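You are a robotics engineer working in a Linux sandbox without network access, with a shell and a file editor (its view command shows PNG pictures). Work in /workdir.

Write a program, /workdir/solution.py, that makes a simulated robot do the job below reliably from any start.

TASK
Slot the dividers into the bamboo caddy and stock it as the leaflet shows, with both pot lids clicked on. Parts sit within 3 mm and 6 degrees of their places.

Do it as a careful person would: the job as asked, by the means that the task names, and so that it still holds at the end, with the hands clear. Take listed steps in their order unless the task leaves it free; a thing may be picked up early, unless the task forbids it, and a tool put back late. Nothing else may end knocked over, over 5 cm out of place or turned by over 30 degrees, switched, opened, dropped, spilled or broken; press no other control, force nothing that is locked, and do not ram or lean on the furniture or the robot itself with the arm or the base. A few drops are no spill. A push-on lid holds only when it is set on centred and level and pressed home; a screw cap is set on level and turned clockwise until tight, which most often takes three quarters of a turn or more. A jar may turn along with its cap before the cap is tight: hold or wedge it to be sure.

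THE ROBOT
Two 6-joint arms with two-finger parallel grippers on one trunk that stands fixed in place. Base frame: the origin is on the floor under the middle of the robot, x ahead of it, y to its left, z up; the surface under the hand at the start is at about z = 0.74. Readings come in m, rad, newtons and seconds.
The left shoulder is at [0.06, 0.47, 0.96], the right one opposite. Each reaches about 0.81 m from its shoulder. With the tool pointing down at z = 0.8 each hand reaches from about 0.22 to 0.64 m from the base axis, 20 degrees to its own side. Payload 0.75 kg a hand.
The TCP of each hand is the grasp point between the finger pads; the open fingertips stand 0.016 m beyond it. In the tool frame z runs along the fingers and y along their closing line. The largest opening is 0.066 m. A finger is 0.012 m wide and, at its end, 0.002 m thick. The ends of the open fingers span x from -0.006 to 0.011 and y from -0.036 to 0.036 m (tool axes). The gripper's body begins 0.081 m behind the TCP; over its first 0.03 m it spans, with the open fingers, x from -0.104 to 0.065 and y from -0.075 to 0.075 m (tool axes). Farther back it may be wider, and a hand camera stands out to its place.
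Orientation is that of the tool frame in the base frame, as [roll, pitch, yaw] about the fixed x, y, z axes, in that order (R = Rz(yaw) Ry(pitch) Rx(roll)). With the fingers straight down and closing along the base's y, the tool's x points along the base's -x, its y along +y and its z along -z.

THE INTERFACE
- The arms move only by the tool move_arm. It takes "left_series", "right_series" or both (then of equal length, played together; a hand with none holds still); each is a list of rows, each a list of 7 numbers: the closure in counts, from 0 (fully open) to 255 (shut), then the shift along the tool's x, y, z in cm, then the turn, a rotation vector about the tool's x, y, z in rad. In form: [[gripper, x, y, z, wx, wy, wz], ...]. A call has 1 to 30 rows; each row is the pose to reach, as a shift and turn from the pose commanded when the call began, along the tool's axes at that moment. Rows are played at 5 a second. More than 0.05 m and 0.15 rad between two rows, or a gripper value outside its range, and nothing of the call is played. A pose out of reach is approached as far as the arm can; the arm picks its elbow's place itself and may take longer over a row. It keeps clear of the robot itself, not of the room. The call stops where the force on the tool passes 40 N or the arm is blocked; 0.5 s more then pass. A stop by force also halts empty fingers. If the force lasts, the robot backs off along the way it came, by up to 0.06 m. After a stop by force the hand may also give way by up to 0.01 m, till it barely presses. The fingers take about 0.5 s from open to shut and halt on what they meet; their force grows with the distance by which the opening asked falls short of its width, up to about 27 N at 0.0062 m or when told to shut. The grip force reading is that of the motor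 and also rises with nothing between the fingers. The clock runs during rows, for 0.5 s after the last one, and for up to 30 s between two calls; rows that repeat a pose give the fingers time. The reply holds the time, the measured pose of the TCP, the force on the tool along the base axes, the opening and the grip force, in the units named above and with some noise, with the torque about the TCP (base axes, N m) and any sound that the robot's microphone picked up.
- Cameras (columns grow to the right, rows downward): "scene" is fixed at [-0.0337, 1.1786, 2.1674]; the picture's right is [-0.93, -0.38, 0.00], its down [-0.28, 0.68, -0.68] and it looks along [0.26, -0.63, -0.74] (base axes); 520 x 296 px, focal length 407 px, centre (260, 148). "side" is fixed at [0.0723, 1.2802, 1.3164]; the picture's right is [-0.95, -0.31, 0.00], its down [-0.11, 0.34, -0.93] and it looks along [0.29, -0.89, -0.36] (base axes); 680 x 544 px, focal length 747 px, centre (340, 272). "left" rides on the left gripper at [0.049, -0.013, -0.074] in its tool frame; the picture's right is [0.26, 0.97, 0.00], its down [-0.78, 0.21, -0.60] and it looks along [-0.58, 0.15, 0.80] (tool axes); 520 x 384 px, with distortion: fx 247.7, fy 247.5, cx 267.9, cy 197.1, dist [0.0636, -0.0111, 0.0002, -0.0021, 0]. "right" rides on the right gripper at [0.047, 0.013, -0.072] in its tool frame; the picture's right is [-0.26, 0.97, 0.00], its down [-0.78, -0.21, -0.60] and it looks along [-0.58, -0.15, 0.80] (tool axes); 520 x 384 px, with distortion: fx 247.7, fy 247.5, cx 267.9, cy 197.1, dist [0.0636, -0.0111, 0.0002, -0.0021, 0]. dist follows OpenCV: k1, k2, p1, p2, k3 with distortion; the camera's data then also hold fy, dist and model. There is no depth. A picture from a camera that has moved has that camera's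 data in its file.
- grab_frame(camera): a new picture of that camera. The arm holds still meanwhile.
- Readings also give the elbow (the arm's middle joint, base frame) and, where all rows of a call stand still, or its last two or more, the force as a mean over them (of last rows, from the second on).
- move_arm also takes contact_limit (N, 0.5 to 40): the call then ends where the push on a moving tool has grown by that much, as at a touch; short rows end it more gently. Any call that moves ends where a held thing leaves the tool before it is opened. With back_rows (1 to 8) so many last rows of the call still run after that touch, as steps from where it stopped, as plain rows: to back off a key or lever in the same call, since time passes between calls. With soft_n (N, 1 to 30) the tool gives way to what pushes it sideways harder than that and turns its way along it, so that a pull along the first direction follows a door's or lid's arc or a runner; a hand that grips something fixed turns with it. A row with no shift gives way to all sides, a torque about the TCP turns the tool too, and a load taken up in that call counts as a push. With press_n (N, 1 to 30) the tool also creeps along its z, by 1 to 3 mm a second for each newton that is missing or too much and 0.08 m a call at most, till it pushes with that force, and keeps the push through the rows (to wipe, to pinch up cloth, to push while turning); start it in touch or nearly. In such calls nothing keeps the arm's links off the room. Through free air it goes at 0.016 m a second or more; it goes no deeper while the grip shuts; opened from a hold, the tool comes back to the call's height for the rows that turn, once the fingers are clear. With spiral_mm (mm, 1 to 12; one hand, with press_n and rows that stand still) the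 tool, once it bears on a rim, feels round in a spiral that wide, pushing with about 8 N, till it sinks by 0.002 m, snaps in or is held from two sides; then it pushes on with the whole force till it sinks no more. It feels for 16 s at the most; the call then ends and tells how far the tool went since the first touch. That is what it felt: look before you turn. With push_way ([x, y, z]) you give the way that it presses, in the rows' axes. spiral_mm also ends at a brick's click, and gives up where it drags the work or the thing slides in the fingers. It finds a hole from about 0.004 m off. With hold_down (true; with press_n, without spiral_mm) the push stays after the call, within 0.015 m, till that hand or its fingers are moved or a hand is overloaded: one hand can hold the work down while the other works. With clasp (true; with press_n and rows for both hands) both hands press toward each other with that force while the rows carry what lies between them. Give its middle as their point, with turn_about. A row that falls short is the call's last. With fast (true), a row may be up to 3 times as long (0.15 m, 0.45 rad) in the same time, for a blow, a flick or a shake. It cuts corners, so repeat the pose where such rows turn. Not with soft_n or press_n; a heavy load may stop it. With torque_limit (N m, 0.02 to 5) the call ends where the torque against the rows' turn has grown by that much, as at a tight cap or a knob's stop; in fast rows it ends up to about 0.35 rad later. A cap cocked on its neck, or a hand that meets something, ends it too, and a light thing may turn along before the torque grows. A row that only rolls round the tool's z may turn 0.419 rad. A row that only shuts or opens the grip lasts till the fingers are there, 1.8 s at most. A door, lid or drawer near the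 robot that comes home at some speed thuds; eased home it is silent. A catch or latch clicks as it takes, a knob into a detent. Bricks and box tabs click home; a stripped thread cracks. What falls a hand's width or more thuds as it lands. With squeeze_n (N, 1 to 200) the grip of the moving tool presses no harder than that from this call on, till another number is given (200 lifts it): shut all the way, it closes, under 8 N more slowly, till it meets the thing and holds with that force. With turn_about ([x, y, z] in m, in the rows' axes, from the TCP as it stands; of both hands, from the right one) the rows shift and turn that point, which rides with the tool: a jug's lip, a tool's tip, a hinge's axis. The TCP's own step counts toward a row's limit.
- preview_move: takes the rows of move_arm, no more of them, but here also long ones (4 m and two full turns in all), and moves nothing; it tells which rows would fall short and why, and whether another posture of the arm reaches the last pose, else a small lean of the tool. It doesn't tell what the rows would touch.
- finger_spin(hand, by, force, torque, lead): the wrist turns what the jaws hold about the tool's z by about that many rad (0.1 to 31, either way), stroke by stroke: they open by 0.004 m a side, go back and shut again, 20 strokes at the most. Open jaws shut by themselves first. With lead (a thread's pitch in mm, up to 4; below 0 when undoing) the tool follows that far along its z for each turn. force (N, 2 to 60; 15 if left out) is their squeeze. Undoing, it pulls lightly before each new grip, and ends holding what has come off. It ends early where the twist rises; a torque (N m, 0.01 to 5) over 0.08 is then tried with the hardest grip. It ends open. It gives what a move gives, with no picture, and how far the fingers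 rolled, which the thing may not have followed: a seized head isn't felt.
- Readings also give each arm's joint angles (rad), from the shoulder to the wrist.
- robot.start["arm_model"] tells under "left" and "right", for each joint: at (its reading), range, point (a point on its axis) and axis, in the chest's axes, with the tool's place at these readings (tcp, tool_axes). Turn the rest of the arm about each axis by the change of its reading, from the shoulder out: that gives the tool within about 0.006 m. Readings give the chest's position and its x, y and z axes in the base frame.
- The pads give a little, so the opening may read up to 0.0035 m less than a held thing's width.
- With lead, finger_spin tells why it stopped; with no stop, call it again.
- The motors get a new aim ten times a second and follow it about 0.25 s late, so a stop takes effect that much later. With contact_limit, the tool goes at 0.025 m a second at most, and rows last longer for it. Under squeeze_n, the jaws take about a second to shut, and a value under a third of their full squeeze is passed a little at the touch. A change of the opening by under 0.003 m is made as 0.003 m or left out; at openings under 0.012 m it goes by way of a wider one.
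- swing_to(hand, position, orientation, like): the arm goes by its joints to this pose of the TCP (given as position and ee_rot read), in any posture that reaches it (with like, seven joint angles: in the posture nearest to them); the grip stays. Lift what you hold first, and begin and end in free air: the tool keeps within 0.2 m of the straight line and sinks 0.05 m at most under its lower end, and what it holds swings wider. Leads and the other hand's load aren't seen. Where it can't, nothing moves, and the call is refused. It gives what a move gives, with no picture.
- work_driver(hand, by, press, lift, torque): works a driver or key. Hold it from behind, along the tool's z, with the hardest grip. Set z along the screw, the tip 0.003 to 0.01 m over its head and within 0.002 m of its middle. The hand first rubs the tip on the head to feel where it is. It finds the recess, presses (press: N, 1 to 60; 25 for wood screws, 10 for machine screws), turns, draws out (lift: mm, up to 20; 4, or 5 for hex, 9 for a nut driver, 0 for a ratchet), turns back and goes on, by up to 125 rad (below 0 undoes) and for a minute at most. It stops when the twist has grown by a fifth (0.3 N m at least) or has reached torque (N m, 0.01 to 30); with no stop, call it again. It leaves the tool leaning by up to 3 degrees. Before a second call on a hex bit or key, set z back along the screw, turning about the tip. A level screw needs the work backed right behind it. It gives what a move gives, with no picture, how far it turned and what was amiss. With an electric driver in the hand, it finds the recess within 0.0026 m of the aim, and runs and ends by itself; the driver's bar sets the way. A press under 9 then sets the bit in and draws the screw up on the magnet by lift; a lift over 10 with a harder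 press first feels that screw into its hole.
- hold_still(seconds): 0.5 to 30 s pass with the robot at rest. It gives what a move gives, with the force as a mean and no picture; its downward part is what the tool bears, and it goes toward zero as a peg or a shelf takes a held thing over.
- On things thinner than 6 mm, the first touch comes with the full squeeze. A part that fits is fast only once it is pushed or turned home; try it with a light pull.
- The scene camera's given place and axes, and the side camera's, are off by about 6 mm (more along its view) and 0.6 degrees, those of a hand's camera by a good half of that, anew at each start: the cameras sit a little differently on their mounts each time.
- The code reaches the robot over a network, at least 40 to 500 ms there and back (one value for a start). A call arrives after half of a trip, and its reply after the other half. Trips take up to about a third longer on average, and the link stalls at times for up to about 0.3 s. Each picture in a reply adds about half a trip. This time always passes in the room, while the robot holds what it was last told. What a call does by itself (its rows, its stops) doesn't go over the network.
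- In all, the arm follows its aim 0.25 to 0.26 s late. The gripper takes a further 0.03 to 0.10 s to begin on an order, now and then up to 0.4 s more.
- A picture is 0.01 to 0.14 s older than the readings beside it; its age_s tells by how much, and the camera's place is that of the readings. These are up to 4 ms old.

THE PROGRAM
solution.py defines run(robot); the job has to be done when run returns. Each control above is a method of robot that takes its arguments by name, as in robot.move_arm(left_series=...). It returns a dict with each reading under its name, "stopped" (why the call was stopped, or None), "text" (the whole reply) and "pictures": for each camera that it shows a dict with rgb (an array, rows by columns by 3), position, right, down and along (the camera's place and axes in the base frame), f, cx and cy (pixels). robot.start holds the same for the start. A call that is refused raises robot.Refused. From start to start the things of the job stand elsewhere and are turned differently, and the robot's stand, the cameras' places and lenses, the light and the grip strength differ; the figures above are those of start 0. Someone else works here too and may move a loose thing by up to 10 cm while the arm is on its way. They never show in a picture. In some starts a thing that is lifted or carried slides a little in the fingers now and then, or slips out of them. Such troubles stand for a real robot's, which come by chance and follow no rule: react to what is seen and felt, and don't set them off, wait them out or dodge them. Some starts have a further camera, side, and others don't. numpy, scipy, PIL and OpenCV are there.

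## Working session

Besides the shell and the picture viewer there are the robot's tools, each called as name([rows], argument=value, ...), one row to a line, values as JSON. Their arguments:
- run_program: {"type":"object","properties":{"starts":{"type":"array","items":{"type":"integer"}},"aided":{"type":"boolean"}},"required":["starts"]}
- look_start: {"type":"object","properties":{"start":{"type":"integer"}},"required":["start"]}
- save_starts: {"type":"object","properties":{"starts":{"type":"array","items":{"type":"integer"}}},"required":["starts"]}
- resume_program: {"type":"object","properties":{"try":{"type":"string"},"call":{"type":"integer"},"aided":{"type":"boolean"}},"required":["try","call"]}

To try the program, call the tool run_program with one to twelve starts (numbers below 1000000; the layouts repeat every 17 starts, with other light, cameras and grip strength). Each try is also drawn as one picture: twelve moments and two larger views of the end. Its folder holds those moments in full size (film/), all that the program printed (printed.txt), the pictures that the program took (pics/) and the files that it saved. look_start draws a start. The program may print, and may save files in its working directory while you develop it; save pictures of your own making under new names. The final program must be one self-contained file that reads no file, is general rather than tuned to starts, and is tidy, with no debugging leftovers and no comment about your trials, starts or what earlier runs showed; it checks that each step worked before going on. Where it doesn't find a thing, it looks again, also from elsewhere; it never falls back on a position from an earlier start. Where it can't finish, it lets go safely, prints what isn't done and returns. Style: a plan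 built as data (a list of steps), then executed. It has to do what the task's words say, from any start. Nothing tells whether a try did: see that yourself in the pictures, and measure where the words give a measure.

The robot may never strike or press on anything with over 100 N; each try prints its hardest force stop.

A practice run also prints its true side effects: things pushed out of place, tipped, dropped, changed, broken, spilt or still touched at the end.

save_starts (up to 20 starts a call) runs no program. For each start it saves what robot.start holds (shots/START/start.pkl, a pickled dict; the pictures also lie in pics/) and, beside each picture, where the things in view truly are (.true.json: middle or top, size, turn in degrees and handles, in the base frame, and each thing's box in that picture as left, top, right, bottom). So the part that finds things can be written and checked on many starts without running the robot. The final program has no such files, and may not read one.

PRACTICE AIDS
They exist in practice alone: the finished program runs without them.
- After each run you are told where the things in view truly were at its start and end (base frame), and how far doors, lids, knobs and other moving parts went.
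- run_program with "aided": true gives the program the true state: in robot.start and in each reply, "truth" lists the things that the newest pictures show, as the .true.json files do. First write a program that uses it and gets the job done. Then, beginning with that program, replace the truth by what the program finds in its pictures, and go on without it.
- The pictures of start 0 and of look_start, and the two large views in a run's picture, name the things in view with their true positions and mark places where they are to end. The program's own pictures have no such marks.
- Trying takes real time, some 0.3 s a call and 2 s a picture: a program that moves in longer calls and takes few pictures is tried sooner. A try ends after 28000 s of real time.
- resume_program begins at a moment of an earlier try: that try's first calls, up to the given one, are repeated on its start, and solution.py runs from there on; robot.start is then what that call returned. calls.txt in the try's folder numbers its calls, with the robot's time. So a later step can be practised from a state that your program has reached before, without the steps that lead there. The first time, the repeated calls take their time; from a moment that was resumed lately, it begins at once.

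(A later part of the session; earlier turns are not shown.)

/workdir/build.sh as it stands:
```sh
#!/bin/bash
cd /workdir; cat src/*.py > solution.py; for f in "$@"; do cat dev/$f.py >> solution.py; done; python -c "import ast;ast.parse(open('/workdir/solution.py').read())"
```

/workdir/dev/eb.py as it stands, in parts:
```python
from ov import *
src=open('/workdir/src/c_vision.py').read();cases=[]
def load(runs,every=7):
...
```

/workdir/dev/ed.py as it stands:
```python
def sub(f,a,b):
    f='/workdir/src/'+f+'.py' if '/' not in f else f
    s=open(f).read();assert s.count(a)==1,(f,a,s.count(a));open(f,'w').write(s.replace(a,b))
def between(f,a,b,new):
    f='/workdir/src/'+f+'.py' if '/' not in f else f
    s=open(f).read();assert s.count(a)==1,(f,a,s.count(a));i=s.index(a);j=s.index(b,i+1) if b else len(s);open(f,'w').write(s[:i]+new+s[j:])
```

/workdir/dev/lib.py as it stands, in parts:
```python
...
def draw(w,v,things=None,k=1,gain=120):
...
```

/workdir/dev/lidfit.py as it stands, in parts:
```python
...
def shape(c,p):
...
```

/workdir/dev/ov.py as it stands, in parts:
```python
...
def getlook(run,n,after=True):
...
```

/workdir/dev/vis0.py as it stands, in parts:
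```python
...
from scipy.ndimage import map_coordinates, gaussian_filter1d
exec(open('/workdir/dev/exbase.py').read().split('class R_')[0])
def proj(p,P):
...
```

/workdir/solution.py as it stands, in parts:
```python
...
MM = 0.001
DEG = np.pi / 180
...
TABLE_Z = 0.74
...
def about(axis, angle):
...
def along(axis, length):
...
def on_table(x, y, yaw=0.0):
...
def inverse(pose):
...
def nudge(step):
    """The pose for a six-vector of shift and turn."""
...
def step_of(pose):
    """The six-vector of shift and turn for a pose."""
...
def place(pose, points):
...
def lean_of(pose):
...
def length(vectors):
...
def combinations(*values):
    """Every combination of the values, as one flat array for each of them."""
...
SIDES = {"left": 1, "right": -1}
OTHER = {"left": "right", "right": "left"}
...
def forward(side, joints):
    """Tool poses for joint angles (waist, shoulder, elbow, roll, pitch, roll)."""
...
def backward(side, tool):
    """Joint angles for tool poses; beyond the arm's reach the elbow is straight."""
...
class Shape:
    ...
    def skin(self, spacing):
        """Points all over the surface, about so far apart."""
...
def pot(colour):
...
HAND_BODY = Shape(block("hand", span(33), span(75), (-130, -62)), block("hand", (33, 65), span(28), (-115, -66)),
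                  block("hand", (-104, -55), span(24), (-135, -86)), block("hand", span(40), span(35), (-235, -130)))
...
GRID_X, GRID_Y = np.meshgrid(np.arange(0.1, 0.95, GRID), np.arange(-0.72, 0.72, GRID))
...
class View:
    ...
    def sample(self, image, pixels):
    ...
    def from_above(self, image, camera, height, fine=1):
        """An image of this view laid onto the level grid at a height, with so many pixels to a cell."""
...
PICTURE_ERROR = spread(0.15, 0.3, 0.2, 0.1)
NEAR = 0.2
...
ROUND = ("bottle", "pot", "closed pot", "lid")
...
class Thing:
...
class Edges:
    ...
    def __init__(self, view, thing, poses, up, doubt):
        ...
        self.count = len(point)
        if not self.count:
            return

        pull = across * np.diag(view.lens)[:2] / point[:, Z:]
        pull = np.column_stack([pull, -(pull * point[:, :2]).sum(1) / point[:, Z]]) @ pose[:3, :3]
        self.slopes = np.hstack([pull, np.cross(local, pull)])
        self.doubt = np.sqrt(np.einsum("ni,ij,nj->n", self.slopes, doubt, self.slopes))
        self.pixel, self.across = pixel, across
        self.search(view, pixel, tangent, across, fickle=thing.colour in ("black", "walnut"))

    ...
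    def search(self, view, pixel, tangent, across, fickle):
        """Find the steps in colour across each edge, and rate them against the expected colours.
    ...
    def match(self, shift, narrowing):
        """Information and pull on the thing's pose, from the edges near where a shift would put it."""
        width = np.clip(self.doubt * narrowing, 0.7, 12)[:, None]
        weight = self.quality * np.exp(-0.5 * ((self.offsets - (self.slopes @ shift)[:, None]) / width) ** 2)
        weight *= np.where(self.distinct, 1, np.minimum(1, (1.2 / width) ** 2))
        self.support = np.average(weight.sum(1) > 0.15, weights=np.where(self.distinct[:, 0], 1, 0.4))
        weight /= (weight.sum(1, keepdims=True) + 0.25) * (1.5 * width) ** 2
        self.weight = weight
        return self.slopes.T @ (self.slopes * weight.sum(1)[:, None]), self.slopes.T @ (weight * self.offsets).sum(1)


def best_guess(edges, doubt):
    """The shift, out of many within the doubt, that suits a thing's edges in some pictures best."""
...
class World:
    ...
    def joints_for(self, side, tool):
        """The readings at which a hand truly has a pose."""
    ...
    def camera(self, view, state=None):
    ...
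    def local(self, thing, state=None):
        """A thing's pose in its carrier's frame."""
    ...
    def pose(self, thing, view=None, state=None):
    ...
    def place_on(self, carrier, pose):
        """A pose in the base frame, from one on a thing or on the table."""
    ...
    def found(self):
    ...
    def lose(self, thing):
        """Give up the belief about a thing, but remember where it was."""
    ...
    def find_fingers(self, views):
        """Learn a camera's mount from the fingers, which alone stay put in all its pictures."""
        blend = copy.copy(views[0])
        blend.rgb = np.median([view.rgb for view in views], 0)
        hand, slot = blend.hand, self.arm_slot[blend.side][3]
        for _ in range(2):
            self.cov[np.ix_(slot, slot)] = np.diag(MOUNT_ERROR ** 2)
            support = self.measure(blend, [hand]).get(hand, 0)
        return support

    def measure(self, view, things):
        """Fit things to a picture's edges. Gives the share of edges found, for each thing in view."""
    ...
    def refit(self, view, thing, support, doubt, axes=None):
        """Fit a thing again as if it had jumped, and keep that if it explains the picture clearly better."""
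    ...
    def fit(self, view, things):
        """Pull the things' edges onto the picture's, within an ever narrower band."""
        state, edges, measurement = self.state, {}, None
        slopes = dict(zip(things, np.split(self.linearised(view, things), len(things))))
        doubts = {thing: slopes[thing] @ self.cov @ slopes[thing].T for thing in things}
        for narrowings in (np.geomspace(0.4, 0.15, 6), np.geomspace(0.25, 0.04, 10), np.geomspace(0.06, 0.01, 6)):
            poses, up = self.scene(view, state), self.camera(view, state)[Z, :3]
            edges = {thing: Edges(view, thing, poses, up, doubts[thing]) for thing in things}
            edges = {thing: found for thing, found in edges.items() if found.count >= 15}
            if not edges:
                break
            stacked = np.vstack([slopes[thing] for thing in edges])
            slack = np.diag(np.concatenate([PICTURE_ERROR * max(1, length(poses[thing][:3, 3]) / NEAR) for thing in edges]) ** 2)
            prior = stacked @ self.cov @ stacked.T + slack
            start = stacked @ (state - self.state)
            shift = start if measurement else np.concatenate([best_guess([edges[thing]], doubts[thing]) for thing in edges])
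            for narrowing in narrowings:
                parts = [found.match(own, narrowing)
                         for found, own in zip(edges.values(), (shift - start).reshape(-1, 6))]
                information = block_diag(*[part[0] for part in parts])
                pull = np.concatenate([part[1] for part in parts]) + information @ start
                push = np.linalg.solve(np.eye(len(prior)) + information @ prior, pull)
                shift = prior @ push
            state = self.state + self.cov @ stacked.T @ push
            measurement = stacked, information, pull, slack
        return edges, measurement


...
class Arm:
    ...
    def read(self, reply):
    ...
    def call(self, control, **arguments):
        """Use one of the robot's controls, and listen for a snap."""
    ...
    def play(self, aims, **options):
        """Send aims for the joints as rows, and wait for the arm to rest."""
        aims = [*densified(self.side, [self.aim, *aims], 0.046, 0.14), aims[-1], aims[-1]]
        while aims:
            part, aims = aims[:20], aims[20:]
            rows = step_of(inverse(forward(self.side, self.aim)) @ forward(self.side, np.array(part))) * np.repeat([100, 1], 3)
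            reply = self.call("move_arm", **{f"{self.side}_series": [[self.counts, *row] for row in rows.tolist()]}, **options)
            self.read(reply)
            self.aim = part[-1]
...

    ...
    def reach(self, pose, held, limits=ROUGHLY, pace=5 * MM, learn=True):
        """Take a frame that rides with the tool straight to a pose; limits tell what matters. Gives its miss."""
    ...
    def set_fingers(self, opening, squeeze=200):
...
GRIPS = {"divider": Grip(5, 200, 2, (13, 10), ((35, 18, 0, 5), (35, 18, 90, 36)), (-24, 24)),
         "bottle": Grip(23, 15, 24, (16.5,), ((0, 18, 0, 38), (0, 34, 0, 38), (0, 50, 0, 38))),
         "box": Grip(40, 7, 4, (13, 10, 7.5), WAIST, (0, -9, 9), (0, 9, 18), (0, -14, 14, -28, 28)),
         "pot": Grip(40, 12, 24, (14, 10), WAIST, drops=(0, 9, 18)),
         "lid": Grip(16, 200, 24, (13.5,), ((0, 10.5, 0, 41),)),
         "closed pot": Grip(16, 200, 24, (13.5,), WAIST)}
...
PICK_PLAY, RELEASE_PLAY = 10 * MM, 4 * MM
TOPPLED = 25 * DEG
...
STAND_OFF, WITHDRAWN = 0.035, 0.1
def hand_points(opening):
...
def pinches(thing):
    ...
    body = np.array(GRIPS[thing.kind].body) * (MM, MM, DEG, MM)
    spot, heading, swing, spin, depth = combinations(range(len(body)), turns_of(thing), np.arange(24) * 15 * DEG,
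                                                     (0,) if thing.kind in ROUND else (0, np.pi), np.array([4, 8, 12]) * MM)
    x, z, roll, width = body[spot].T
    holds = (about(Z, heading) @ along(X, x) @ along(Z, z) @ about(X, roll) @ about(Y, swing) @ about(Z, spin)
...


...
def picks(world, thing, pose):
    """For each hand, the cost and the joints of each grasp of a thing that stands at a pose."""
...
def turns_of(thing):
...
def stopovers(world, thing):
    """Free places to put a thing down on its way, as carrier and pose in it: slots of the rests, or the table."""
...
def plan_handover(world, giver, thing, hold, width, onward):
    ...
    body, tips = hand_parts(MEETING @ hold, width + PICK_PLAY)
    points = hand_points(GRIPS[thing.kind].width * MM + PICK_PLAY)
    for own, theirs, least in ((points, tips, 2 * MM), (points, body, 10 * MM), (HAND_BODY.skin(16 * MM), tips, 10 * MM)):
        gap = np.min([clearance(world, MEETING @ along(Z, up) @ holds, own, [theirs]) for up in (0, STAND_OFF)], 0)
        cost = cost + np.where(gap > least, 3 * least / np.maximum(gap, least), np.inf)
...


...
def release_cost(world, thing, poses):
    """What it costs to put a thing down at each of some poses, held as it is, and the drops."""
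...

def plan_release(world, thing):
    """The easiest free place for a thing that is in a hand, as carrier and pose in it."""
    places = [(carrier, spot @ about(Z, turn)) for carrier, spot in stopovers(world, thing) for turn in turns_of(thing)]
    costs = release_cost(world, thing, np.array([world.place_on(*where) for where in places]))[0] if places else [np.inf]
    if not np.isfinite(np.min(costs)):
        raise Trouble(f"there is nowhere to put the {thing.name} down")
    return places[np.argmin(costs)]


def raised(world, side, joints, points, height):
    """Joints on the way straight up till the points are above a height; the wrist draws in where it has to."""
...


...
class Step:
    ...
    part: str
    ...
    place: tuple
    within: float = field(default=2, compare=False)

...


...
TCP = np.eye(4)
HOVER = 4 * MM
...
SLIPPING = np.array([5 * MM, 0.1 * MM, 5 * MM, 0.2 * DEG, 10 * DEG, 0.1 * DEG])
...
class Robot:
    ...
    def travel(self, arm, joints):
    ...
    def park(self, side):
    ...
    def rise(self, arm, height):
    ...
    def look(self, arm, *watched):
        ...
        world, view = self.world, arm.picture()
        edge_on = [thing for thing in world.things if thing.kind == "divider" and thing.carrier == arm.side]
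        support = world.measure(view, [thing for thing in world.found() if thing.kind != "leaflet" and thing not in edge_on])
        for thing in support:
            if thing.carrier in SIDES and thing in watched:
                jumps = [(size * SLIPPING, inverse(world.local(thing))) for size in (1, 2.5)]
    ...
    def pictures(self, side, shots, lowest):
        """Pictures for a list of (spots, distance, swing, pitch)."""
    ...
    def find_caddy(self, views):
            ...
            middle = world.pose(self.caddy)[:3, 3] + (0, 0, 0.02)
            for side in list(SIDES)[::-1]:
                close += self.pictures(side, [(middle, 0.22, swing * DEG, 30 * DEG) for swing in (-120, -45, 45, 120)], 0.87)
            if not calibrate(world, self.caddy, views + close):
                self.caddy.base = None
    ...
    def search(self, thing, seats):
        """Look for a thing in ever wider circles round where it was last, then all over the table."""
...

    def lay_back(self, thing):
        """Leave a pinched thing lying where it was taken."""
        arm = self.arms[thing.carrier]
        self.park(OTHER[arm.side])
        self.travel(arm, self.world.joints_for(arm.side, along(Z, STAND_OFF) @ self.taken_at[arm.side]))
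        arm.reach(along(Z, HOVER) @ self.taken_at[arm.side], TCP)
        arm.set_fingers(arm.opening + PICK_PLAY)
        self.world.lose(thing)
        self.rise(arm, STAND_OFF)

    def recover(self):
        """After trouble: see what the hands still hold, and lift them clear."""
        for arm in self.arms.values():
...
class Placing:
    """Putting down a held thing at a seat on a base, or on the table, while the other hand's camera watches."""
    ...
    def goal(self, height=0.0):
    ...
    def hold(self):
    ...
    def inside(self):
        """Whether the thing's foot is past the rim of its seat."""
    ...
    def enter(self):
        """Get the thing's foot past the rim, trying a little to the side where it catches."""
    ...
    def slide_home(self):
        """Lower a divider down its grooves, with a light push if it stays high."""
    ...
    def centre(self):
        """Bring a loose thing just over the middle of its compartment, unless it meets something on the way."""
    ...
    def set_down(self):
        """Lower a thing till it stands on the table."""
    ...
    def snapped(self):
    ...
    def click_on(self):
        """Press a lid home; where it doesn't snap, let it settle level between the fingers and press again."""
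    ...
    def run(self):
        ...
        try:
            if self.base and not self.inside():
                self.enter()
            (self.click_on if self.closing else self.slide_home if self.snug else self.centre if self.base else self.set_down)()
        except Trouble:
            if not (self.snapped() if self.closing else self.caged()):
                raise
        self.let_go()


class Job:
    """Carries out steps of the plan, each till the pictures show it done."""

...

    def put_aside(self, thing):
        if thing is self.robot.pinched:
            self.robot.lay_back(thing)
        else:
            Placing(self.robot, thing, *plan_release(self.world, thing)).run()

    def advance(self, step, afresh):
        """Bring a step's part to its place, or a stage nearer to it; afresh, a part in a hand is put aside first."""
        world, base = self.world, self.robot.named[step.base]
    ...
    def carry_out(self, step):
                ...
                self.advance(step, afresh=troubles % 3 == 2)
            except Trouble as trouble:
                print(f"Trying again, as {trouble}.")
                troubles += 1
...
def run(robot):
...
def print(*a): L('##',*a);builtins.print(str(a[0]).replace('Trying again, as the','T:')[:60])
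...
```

```bash
cd /workdir/dev && cat > /tmp/e2.py <<'EOF'
import sys; sys.path.insert(0,'/workdir/dev')
from ed import *
sub('g_plan','field(default=2, compare=False)','field(default=1.8, compare=False)')
between('f_planning','def plan_release(','def raised(','''def plan_release(world, thing):
    """The easiest free place to stand a thing that is in a hand, as carrier and pose in it; or None."""
    places = [(carrier, spot @ about(Z, turn)) for carrier, spot in stopovers(world, thing) for turn in turns_of(thing)]
    if not places:
        return None
    costs, _ = release_cost(world, thing, np.array([world.place_on(*where) for where in places]))
    return places[costs.argmin()] if np.isfinite(costs.min()) else None


''')
between('h_job','    def lay_back(self','    def recover(self','''    def lay_back(self, thing):
        """Leave a thing that can't be stood up as it is held, where the hand last picked."""
        world, arm, tool = self.world, self.arms[thing.carrier], self.taken_at[thing.carrier]
        sunk = max(0, TABLE_Z - place(tool @ world.local(thing), thing.shape.corners)[:, Z].min())
        self.park(OTHER[arm.side])
        self.travel(arm, world.joints_for(arm.side, along(Z, sunk + STAND_OFF) @ tool))
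        arm.reach(along(Z, sunk + HOVER) @ tool, TCP)
        arm.set_fingers(arm.opening + PICK_PLAY)
        world.lose(thing)
        self.rise(arm, STAND_OFF)

''')
between('h_job','    def put_aside(self','    def advance(self','''    def put_aside(self, thing):
        """Stand a held thing on a free place, or else lay it down."""
        if thing is not self.robot.pinched and (spot := plan_release(self.world, thing)):
            Placing(self.robot, thing, *spot).run()
        else:
            self.robot.lay_back(thing)

''')
EOF
python /tmp/e2.py; cd /workdir; ./build.sh; python - <<'EOF'
import ast,re,collections
s=open('/workdir/solution.py').read();t=ast.parse(s)
names=collections.Counter(re.findall(r'[A-Za-z_]\w*',s))
defs=set()
for n in ast.walk(t):
    if isinstance(n,(ast.FunctionDef,ast.ClassDef)): defs.add(n.name)
    if isinstance(n,ast.Name) and isinstance(n.ctx,ast.Store): defs.add(n.id)
    if isinstance(n,ast.alias): defs.add(n.asname or n.name)
print('once:',[d for d in defs if names[d]==1])
st={n.attr for n in ast.walk(t) if isinstance(n,ast.Attribute) and isinstance(n.ctx,ast.Store)}
ld={n.attr for n in ast.walk(t) if isinstance(n,ast.Attribute) and isinstance(n.ctx,ast.Load)}
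print('attrs unread',st-ld)
for f in ast.walk(t):
    if isinstance(f,ast.FunctionDef):
        S={n.id for n in ast.walk(f) if isinstance(n,ast.Name) and isinstance(n.ctx,ast.Store)}|{a.arg for a in f.args.args}
        L={n.id for n in ast.walk(f) if isinstance(n,ast.Name) and isinstance(n.ctx,ast.Load)}
        if S-L-{'_','self'}: print(f.name,S-L-{'_','self'})
for i,l in enumerate(s.split('\n')):
    if len(l)>120: print(i+1,len(l),l.strip()[:200])
EOF
python -m pyflakes solution.py 2>&1 | head
```

```text
once: []
attrs unread {'across', 'weight', 'pixel'}
sight {'own'}
384 131 """How much each pixel looks like a colour, from 0 to 1; print is whatever is brighter or more colourful than the table."""
396 121 cells = np.array([[pitch, 0, GRID_X.min() + first], [0, pitch, GRID_Y.min() + first], [0, 0, height], [0, 0, 1]])
398 126 tuple(fine * n for n in GRID_X.shape[::-1]), flags=cv2.INTER_LINEAR | cv2.WARP_INVERSE_MAP)
491 122 shade = 0.72 + 0.28 * normal[nearer] @ back[:3, :3] @ up if thing.kind != "fingers" else np.ones(nearer.sum())
649 122 thing.base, self.state, self.cov = thing.base @ about(Z, angle), change @ self.state, change @ self.cov @ change.T
734 129 slack = np.diag(np.concatenate([PICTURE_ERROR * max(1, length(poses[thing][:3, 3]) / NEAR) for thing in edges]) ** 2)
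737 124 shift = start if measurement else np.concatenate([best_guess([edges[thing]], doubts[thing]) for thing in edges])
762 121 things += [Thing(name, "pot", colour, pot(colour)) for name, colour in (("swab pot", "white"), ("pad pot", "black"))]
783 123 return view.from_above(clear, camera, height) * (away @ camera[:3, Z] > 0.03) * np.minimum(0.25 / length(away), 1) ** 3
970 123 """From -1 to 1, how much more detail the pictures show at a thing's top, with its print or mouth, than at its foot."""
978 121 detail, counts = detail + (ends & visible) @ view.sample(busy, pixels[None])[0], counts + (ends & visible).sum(1)
984 121 """What speaks against a thing's pose: wrong colours, hovering or sinking in, leaning, and being the wrong way up."""
1138 121 self.joints = self.world.joints[self.side] = backward(self.side, self.reading @ nudge(np.median(self.biases, 0)))
1177 127 rows = step_of(inverse(forward(self.side, self.aim)) @ forward(self.side, np.array(part))) * np.repeat([100, 1], 3)
1178 127 reply = self.call("move_arm", **{f"{self.side}_series": [[self.counts, *row] for row in rows.tolist()]}, **options)
1328 124 (0,) if thing.kind in ROUND else (0, np.pi), np.array([4, 8, 12]) * MM)
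1375 122 """What it costs a hand to let go of a thing at each of some poses, its joints there, and the drop that this takes."""
1421 124 cost = first + last + 0.1 * np.abs(end - start).max(-1) + np.where(lean < TOPPLED, (lean / (20 * DEG)) ** 2, np.inf)
1447 126 return [(None, on_table(x[i], y[i], yaw * DEG)) for i in places for yaw in ((0, 30, 60) if thing.kind == "box" else (0,))]
1452 123 skews = {skew * DEG: picks(world, thing, world.pose(thing) @ about(Z, skew * DEG)) for skew in GRIPS[thing.kind].skews}
1494 122 for own, theirs, least in ((points, tips, 2 * MM), (points, body, 10 * MM), (HAND_BODY.skin(16 * MM), tips, 10 * MM)):
1619 121 """Put a part (any one whose name begins so) at x, y, z in mm and a yaw in degrees on its base, within so many mm."""
1720 125 support = world.measure(view, [thing for thing in world.found() if thing.kind != "leaflet" and thing not in edge_on])
1789 125 close += self.pictures(side, [(middle, 0.22, swing * DEG, 30 * DEG) for swing in (-120, -45, 45, 120)], 0.87)
1951 131 self.robot.travel(self.arm, self.world.joints_for(self.arm.side, self.goal(self.entry + 0.022) @ inverse(self.hold())))
2066 128 (self.click_on if self.closing else self.slide_home if self.snug else self.centre if self.base else self.set_down)()
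python3.13: No module named pyflakes
```

```bash
cd /workdir/dev && cat lib.py | head -40; cat > /tmp/e3.py <<'EOF'
import sys; sys.path.insert(0,'/workdir/dev')
from ed import *
V,D,A,P,G,J='c_vision','d_search','e_arm','f_planning','g_plan','h_job'
sub(V,'''        self.pixel, self.across = pixel, across
''','')
sub(V,'''        self.weight = weight
''','')
sub(V,'''            support = self.measure(blend, [hand]).get(hand, 0)
        return support
''','''            self.measure(blend, [hand])
''')
sub(V,'from 0 to 1; print is whatever is brighter or more colourful than the table.','from 0 to 1; print is brighter or more colourful than the table.')
between(V,'        cells = np.array([[pitch, 0,','\n\n# ----','''        cells = np.array([[pitch, 0, GRID_X.min() + first], [0, pitch, GRID_Y.min() + first],
                          [0, 0, height], [0, 0, 1]])
        size = tuple(fine * n for n in GRID_X.shape[::-1])
        return cv2.warpPerspective(image.astype(np.float32), self.lens @ inverse(camera)[:3] @ cells, size,
                                   flags=cv2.INTER_LINEAR | cv2.WARP_INVERSE_MAP)
''')
sub(V,'''            shade = 0.72 + 0.28 * normal[nearer] @ back[:3, :3] @ up if thing.kind != "fingers" else np.ones(nearer.sum())
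            colour[nearer] = paint[nearer] * shade[:, None]
''','''            shade = 0.72 + 0.28 * normal[nearer] @ back[:3, :3] @ up
            colour[nearer] = paint[nearer] * (1 if thing.kind == "fingers" else shade[:, None])
''')
sub(V,'''        thing.base, self.state, self.cov = thing.base @ about(Z, angle), change @ self.state, change @ self.cov @ change.T
''','''        thing.base = thing.base @ about(Z, angle)
        self.state, self.cov = change @ self.state, change @ self.cov @ change.T
''')
sub(V,'''            slack = np.diag(np.concatenate([PICTURE_ERROR * max(1, length(poses[thing][:3, 3]) / NEAR) for thing in edges]) ** 2)
''','''            remoteness = [max(1, length(poses[thing][:3, 3]) / NEAR) for thing in edges]
            slack = np.diag(np.outer(remoteness, PICTURE_ERROR).ravel() ** 2)
''')
sub(V,'''            start = stacked @ (state - self.state)
            shift = start if measurement else np.concatenate([best_guess([edges[thing]], doubts[thing]) for thing in edges])
''','''            shift = start = stacked @ (state - self.state)
            if measurement is None:
                shift = np.concatenate([best_guess([edges[thing]], doubts[thing]) for thing in edges])
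''')
sub(V,'''    things += [Thing(name, "pot", colour, pot(colour)) for name, colour in (("swab pot", "white"), ("pad pot", "black"))]
''','''    things += [Thing(name, "pot", colour, pot(colour)) for name, colour in
               (("swab pot", "white"), ("pad pot", "black"))]
''')
sub(D,'''    return view.from_above(clear, camera, height) * (away @ camera[:3, Z] > 0.03) * np.minimum(0.25 / length(away), 1) ** 3
''','''    sharpness = np.minimum(0.25 / length(away), 1) ** 3
    return view.from_above(clear, camera, height) * (away @ camera[:3, Z] > 0.03) * sharpness
''')
sub(D,"From -1 to 1, how much more detail the pictures show at a thing's top, with its print or mouth, than at its foot.","From -1 to 1, how much more detail shows at a thing's top, with its print or mouth, than at its foot.")
sub(D,'''        detail, counts = detail + (ends & visible) @ view.sample(busy, pixels[None])[0], counts + (ends & visible).sum(1)
''','''        detail += (ends & visible) @ view.sample(busy, pixels[None])[0]
        counts += (ends & visible).sum(1)
''')
sub(D,"hovering or sinking in, leaning, and being the wrong way up.","hovering or sinking in, leaning, the wrong end up.")
sub(A,'''        self.joints = self.world.joints[self.side] = backward(self.side, self.reading @ nudge(np.median(self.biases, 0)))
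''','''        tool = self.reading @ nudge(np.median(self.biases, 0))
        self.joints = self.world.joints[self.side] = backward(self.side, tool)
''')
between(A,'            rows = step_of(inverse(forward','            self.read(reply)','''            steps = step_of(inverse(forward(self.side, self.aim)) @ forward(self.side, np.array(part)))
            rows = [[self.counts, *row] for row in (steps * np.repeat([100, 1], 3)).tolist()]
            reply = self.call("move_arm", **{f"{self.side}_series": rows}, **options)
''')
between(P,'    spot, heading, swing, spin, depth = comb','    x, z, roll, width','''    spins = (0,) if thing.kind in ROUND else (0, np.pi)
    spot, heading, swing, spin, depth = combinations(range(len(body)), turns_of(thing), np.arange(24) * 15 * DEG,
                                                     spins, np.array([4, 8, 12]) * MM)
''')
sub(P,"its joints there, and the drop that this takes.","its joints there, and the drop.")
sub(P,'''        cost = first + last + 0.1 * np.abs(end - start).max(-1) + np.where(lean < TOPPLED, (lean / (20 * DEG)) ** 2, np.inf)
''','''        cost = (first + last + 0.1 * np.abs(end - start).max(-1)
                + np.where(lean < TOPPLED, (lean / (20 * DEG)) ** 2, np.inf))
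''')
sub(P,'''    return [(None, on_table(x[i], y[i], yaw * DEG)) for i in places for yaw in ((0, 30, 60) if thing.kind == "box" else (0,))]
''','''    yaws = (0, 30, 60) if thing.kind == "box" else (0,)
    return [(None, on_table(x[i], y[i], yaw * DEG)) for i in places for yaw in yaws]
''')
sub(P,'''    skews = {skew * DEG: picks(world, thing, world.pose(thing) @ about(Z, skew * DEG)) for skew in GRIPS[thing.kind].skews}
''','''    skews = {skew: picks(world, thing, world.pose(thing) @ about(Z, skew))
             for skew in np.array(GRIPS[thing.kind].skews) * DEG}
''')
sub(P,'''    points = hand_points(GRIPS[thing.kind].width * MM + PICK_PLAY)
    for own, theirs, least in ((points, tips, 2 * MM), (points, body, 10 * MM), (HAND_BODY.skin(16 * MM), tips, 10 * MM)):
''','''    points, bulk = hand_points(GRIPS[thing.kind].width * MM + PICK_PLAY), HAND_BODY.skin(16 * MM)
    for own, theirs, least in ((points, tips, 2 * MM), (points, body, 10 * MM), (bulk, tips, 10 * MM)):
''')
sub(G,"Put a part (any one whose name begins so) at x, y, z in mm and a yaw in degrees on its base, within so many mm.","Put a part (any whose name begins so) at x, y, z in mm and a yaw in degrees on its base, within so many mm.")
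sub(J,'''        edge_on = [thing for thing in world.things if thing.kind == "divider" and thing.carrier == arm.side]
        support = world.measure(view, [thing for thing in world.found() if thing.kind != "leaflet" and thing not in edge_on])
''','''        edge_on = [thing for thing in world.things if thing.kind == "divider" and thing.carrier == arm.side]
        measurable = [thing for thing in world.found() if thing.kind != "leaflet" and thing not in edge_on]
        support = world.measure(view, measurable)
''')
sub(J,'''            for side in list(SIDES)[::-1]:
                close += self.pictures(side, [(middle, 0.22, swing * DEG, 30 * DEG) for swing in (-120, -45, 45, 120)], 0.87)
''','''            shots = [(middle, 0.22, swing * DEG, 30 * DEG) for swing in (-120, -45, 45, 120)]
            for side in reversed(SIDES):
                close += self.pictures(side, shots, 0.87)
''')
sub(J,'''            self.robot.travel(self.arm, self.world.joints_for(self.arm.side, self.goal(self.entry + 0.022) @ inverse(self.hold())))
''','''            tool = self.goal(self.entry + 0.022) @ inverse(self.hold())
            self.robot.travel(self.arm, self.world.joints_for(self.arm.side, tool))
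''')
between(J,'''            if self.base and not self.inside():''','''        except Trouble:
            if not (self.snapped()''','''            if self.base and not self.inside():
                self.enter()
            if self.closing:
                self.click_on()
            elif self.snug:
                self.slide_home()
            elif self.base:
                self.centre()
            else:
                self.set_down()
''')
EOF
python /tmp/e3.py; cd /workdir; ./build.sh; awk 'length>120{print FILENAME":"FNR": "length}' solution.py; python -c "import solution"; grep -n "#" solution.py | cut -c1-170
```

```text
import sys,pickle,time,glob,os
sys.path.insert(0,'/workdir/dev')
for _f in sorted(glob.glob('/workdir/src/*.py')): exec(compile(open(_f).read(),_f,'exec'))
from mont import mont
np.set_printoptions(precision=2,suppress=True,linewidth=170)
ALIAS={'caddy':'bamboo caddy','shampoo':'mini shampoo','conditioner':'mini conditioner','shower gel':'mini shower gel','lotion':'mini lotion','pad pot':'cotton pad pot','lid':'pot lid','long rest':'slotted rest','short rest':'slotted rest'}
def tname(t): n=t.name.rstrip(' 123');return ALIAS.get(n,n)
def tpose(k): return frame([*k['centre'][:2],k['foot_top_z'][0]],(0,0,k['yaw']*DEG))
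def nearest(K,t,pose):
    c=[k for k in K if k['name']==tname(t)]
    return min(c,key=lambda k:length(np.array(k['centre'][:2])-pose[:2,3])) if c else None
def load(s,run='008'):
    L,K=pickle.load(open(f'/workdir/runs/{run}_start{s}/log.pkl','rb'));M={l[1]:l[2] for l in L if l[0]=='mount'};V=[]
    for l in L:
        if l[0]=='pic': v=View(l[1],l[3],M[l[1]],.066,[Thing('robot','robot','hand',PLATFORM,base=on_table(0,0))]);v.tag=l[2];V.append(v)
    return V,K
def draw(w,v,things=None,k=1,gain=120):
    im=cv2.resize(np.clip(v.rgb[...,::-1]*gain,0,255).astype(np.uint8),None,fx=k,fy=k,interpolation=cv2.INTER_CUBIC)
    hand=v.hand;back=inverse(w.camera(v))
    poses=w.scene(v)
    for t in things or w.found()+[hand]:
        e=Edges(v,t,poses,back[:3,Z],np.zeros((6,6)))
        if e.count:
            e.match(np.zeros(6),0)
            for p,g in zip(e.pixel,e.weight.sum(1)): cv2.circle(im,tuple(((p+.5)*k-.5).round().astype(int).tolist()),0 if k<3 else 1,(0,255,0) if g>.34 else (0,0,255),-1)
    return im
25:# ---------------------------------------------------------------- geometry
94:# -------------------------------------------------------------- kinematics
142:# ------------------------------------------------------------------ shapes
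143:# Sizes are in mm here. A shape's origin is the middle of its foot.
145:# Red, green and blue of a level face, as multiples of the grey table's.
306:# ---------------------------------------------------------------- pictures
403:# --------------------------------------------------- what the robot believes
405:# Standard deviations: of an arm's model (offset, sag and wobble of the joints, the camera's mount) ...
417:# ... and of what one picture tells about a thing that is NEAR, however many edges it shows.
422:TELLING = np.array([0.15, 1, 1])  # brightness tells less about an edge than hue does
423:GLIMPSED, SEEN, WELL_SEEN = 0.3, 0.4, 0.62  # shares of a thing's edges that a picture bears out
433:    slot: slice = None      # its error's place in the filter's state
434:    base: np.ndarray = None  # its pose in its carrier's frame; None until it is found
435:    carrier: object = None   # None for the table, a side for that hand, or another thing
436:    last: np.ndarray = field(default_factory=lambda: on_table(0.4, 0))  # its pose when it was lost
514:        noise = np.where(length(expected[..., 1:]) < 0.01, 0.18, 0.06)  # black and grey mirror their surroundings
768:# ---------------------------------------------------------- finding things
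1085:# -------------------------------------------------------------------- arms
1087:STIFFNESS = np.array([43, 265, 227, 10.4, 37.5, 10.4])  # N m for each rad
1090:LOAD_FRICTION = np.array([0, 2.15, 0, 0, 0, 0]) * DEG   # for each metre of reach
1091:LANDING = np.array([0.07, 0.07, 0.15, 0.17, 0.17, 0.17]) * DEG  # the scatter of where a joint comes to rest
1098:PRESS_STEP = 3  # N
1249:# ---------------------------------------------------------------- planning
1255:    squeeze: float   # N
1256:    headings: int    # how many ways round the fingers can take it
1257:    depths: tuple    # of the fingertips under the thing's top, the best first
1258:    body: tuple      # x, z, roll in degrees and width of the spots where it may be pinched once it has fallen
1259:    offsets: tuple = (0,)  # of the fingertips from the thing's middle
1260:    drops: tuple = (0,)    # how far it may slide down its compartment where the fingers have no room to follow
1261:    skews: tuple = (0,)    # degrees by which the fingers may be off square, to fetch it nearer
1274:FREE_VIEW = np.array([0, -0.35])  # the way from a camera to the middle of what the fingers leave free
1416:    stopover: tuple = None   # carrier and pose in it, where the thing can't go straight to its place
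1519:    tools = along(Z, 4 * MM) @ world.pose(thing) @ holds   # the fingertips may touch the table
1626:# ----------------------------------------------------------------- the job
1660:    # Pressing a lid home shifts its pot, so each pot is centred by the knob afterwards.
1669:# Standard deviations in the tool's axes: of a fresh hold, of its creeping, and of a slip.
1694:        self.vouched = None  # a thing that a search found just where it had been missed
1695:        self.pinched = None  # a thing that is held by its body, till the other hand takes it over
1696:        self.taken_at = {}   # for each hand, its pose at the last pick
```

```bash
cd /workdir/dev && cat > /tmp/e4.py <<'EOF'
import sys; sys.path.insert(0,'/workdir/dev')
from ed import *
sub('/workdir/dev/lib.py',"exec(compile(open(_f).read(),_f,'exec'))","exec(compile(open(_f).read().replace('        self.search(view, pixel','        self.pixel=pixel;self.across=across;self.search(view, pixel').replace('        return self.slopes.T @ (self','        self.weight=weight;return self.slopes.T @ (self'),_f,'exec'))")
sub('h_job','''    except Trouble as trouble:
        print(f"Stopping, as {trouble}.")''','''    except Exception as trouble:  # whatever it is, the hands still have to let go and get clear
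        print(f"Stopping, as {trouble}.")''')
EOF
python /tmp/e4.py; cat > r2.py <<'EOF'
from ov import *
w,T,v=getlook('024_start38',53);t=T['short divider 2'];s=.13
for size,swing in ((1, 0), (2.5, 0), (2, -30), (2, 30)):
    s=w.refit(v,t,s,size*SLIPPING,swing*DEG);print(s,lean_of(w.pose(t))/DEG)
print(plan_release(w,t)[0].name)
draw(w,v)
EOF
python r2.py; cd /workdir; ./build.sh; rm -rf /tmp/src_025; cp -r src /tmp/src_025; tail -22 solution.py
```

```text
0.13 0.20316801367001866
0.13 0.20316801367001866
0.13 0.20316801367001866
0.864795918367347 36.21312678095017
long rest
                if thing := self.robot.held(arm):
                    self.put_aside(thing)
                self.robot.park(side)
            except Trouble as trouble:
                print(f"The {side} hand stays where it is, as {trouble}.")
                arm.set_fingers(FULL_OPENING)


def run(robot):
    job = Job(Robot(robot))
    try:
        job.robot.survey()
        for _ in range(3):
            for step in PLAN:
                job.carry_out(step)
            if job.inspect():
                break
    except Exception as trouble:  # whatever it is, the hands still have to let go and get clear
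        print(f"Stopping, as {trouble}.")
    job.leave()
    undone = [f"{step.part} on the {step.base}" for step in dict.fromkeys(PLAN) if not job.done(step, TOLERANCE)]
    print("Not done: " + ", ".join(undone) if undone else "The caddy is stocked and both lids are clicked on.")
```

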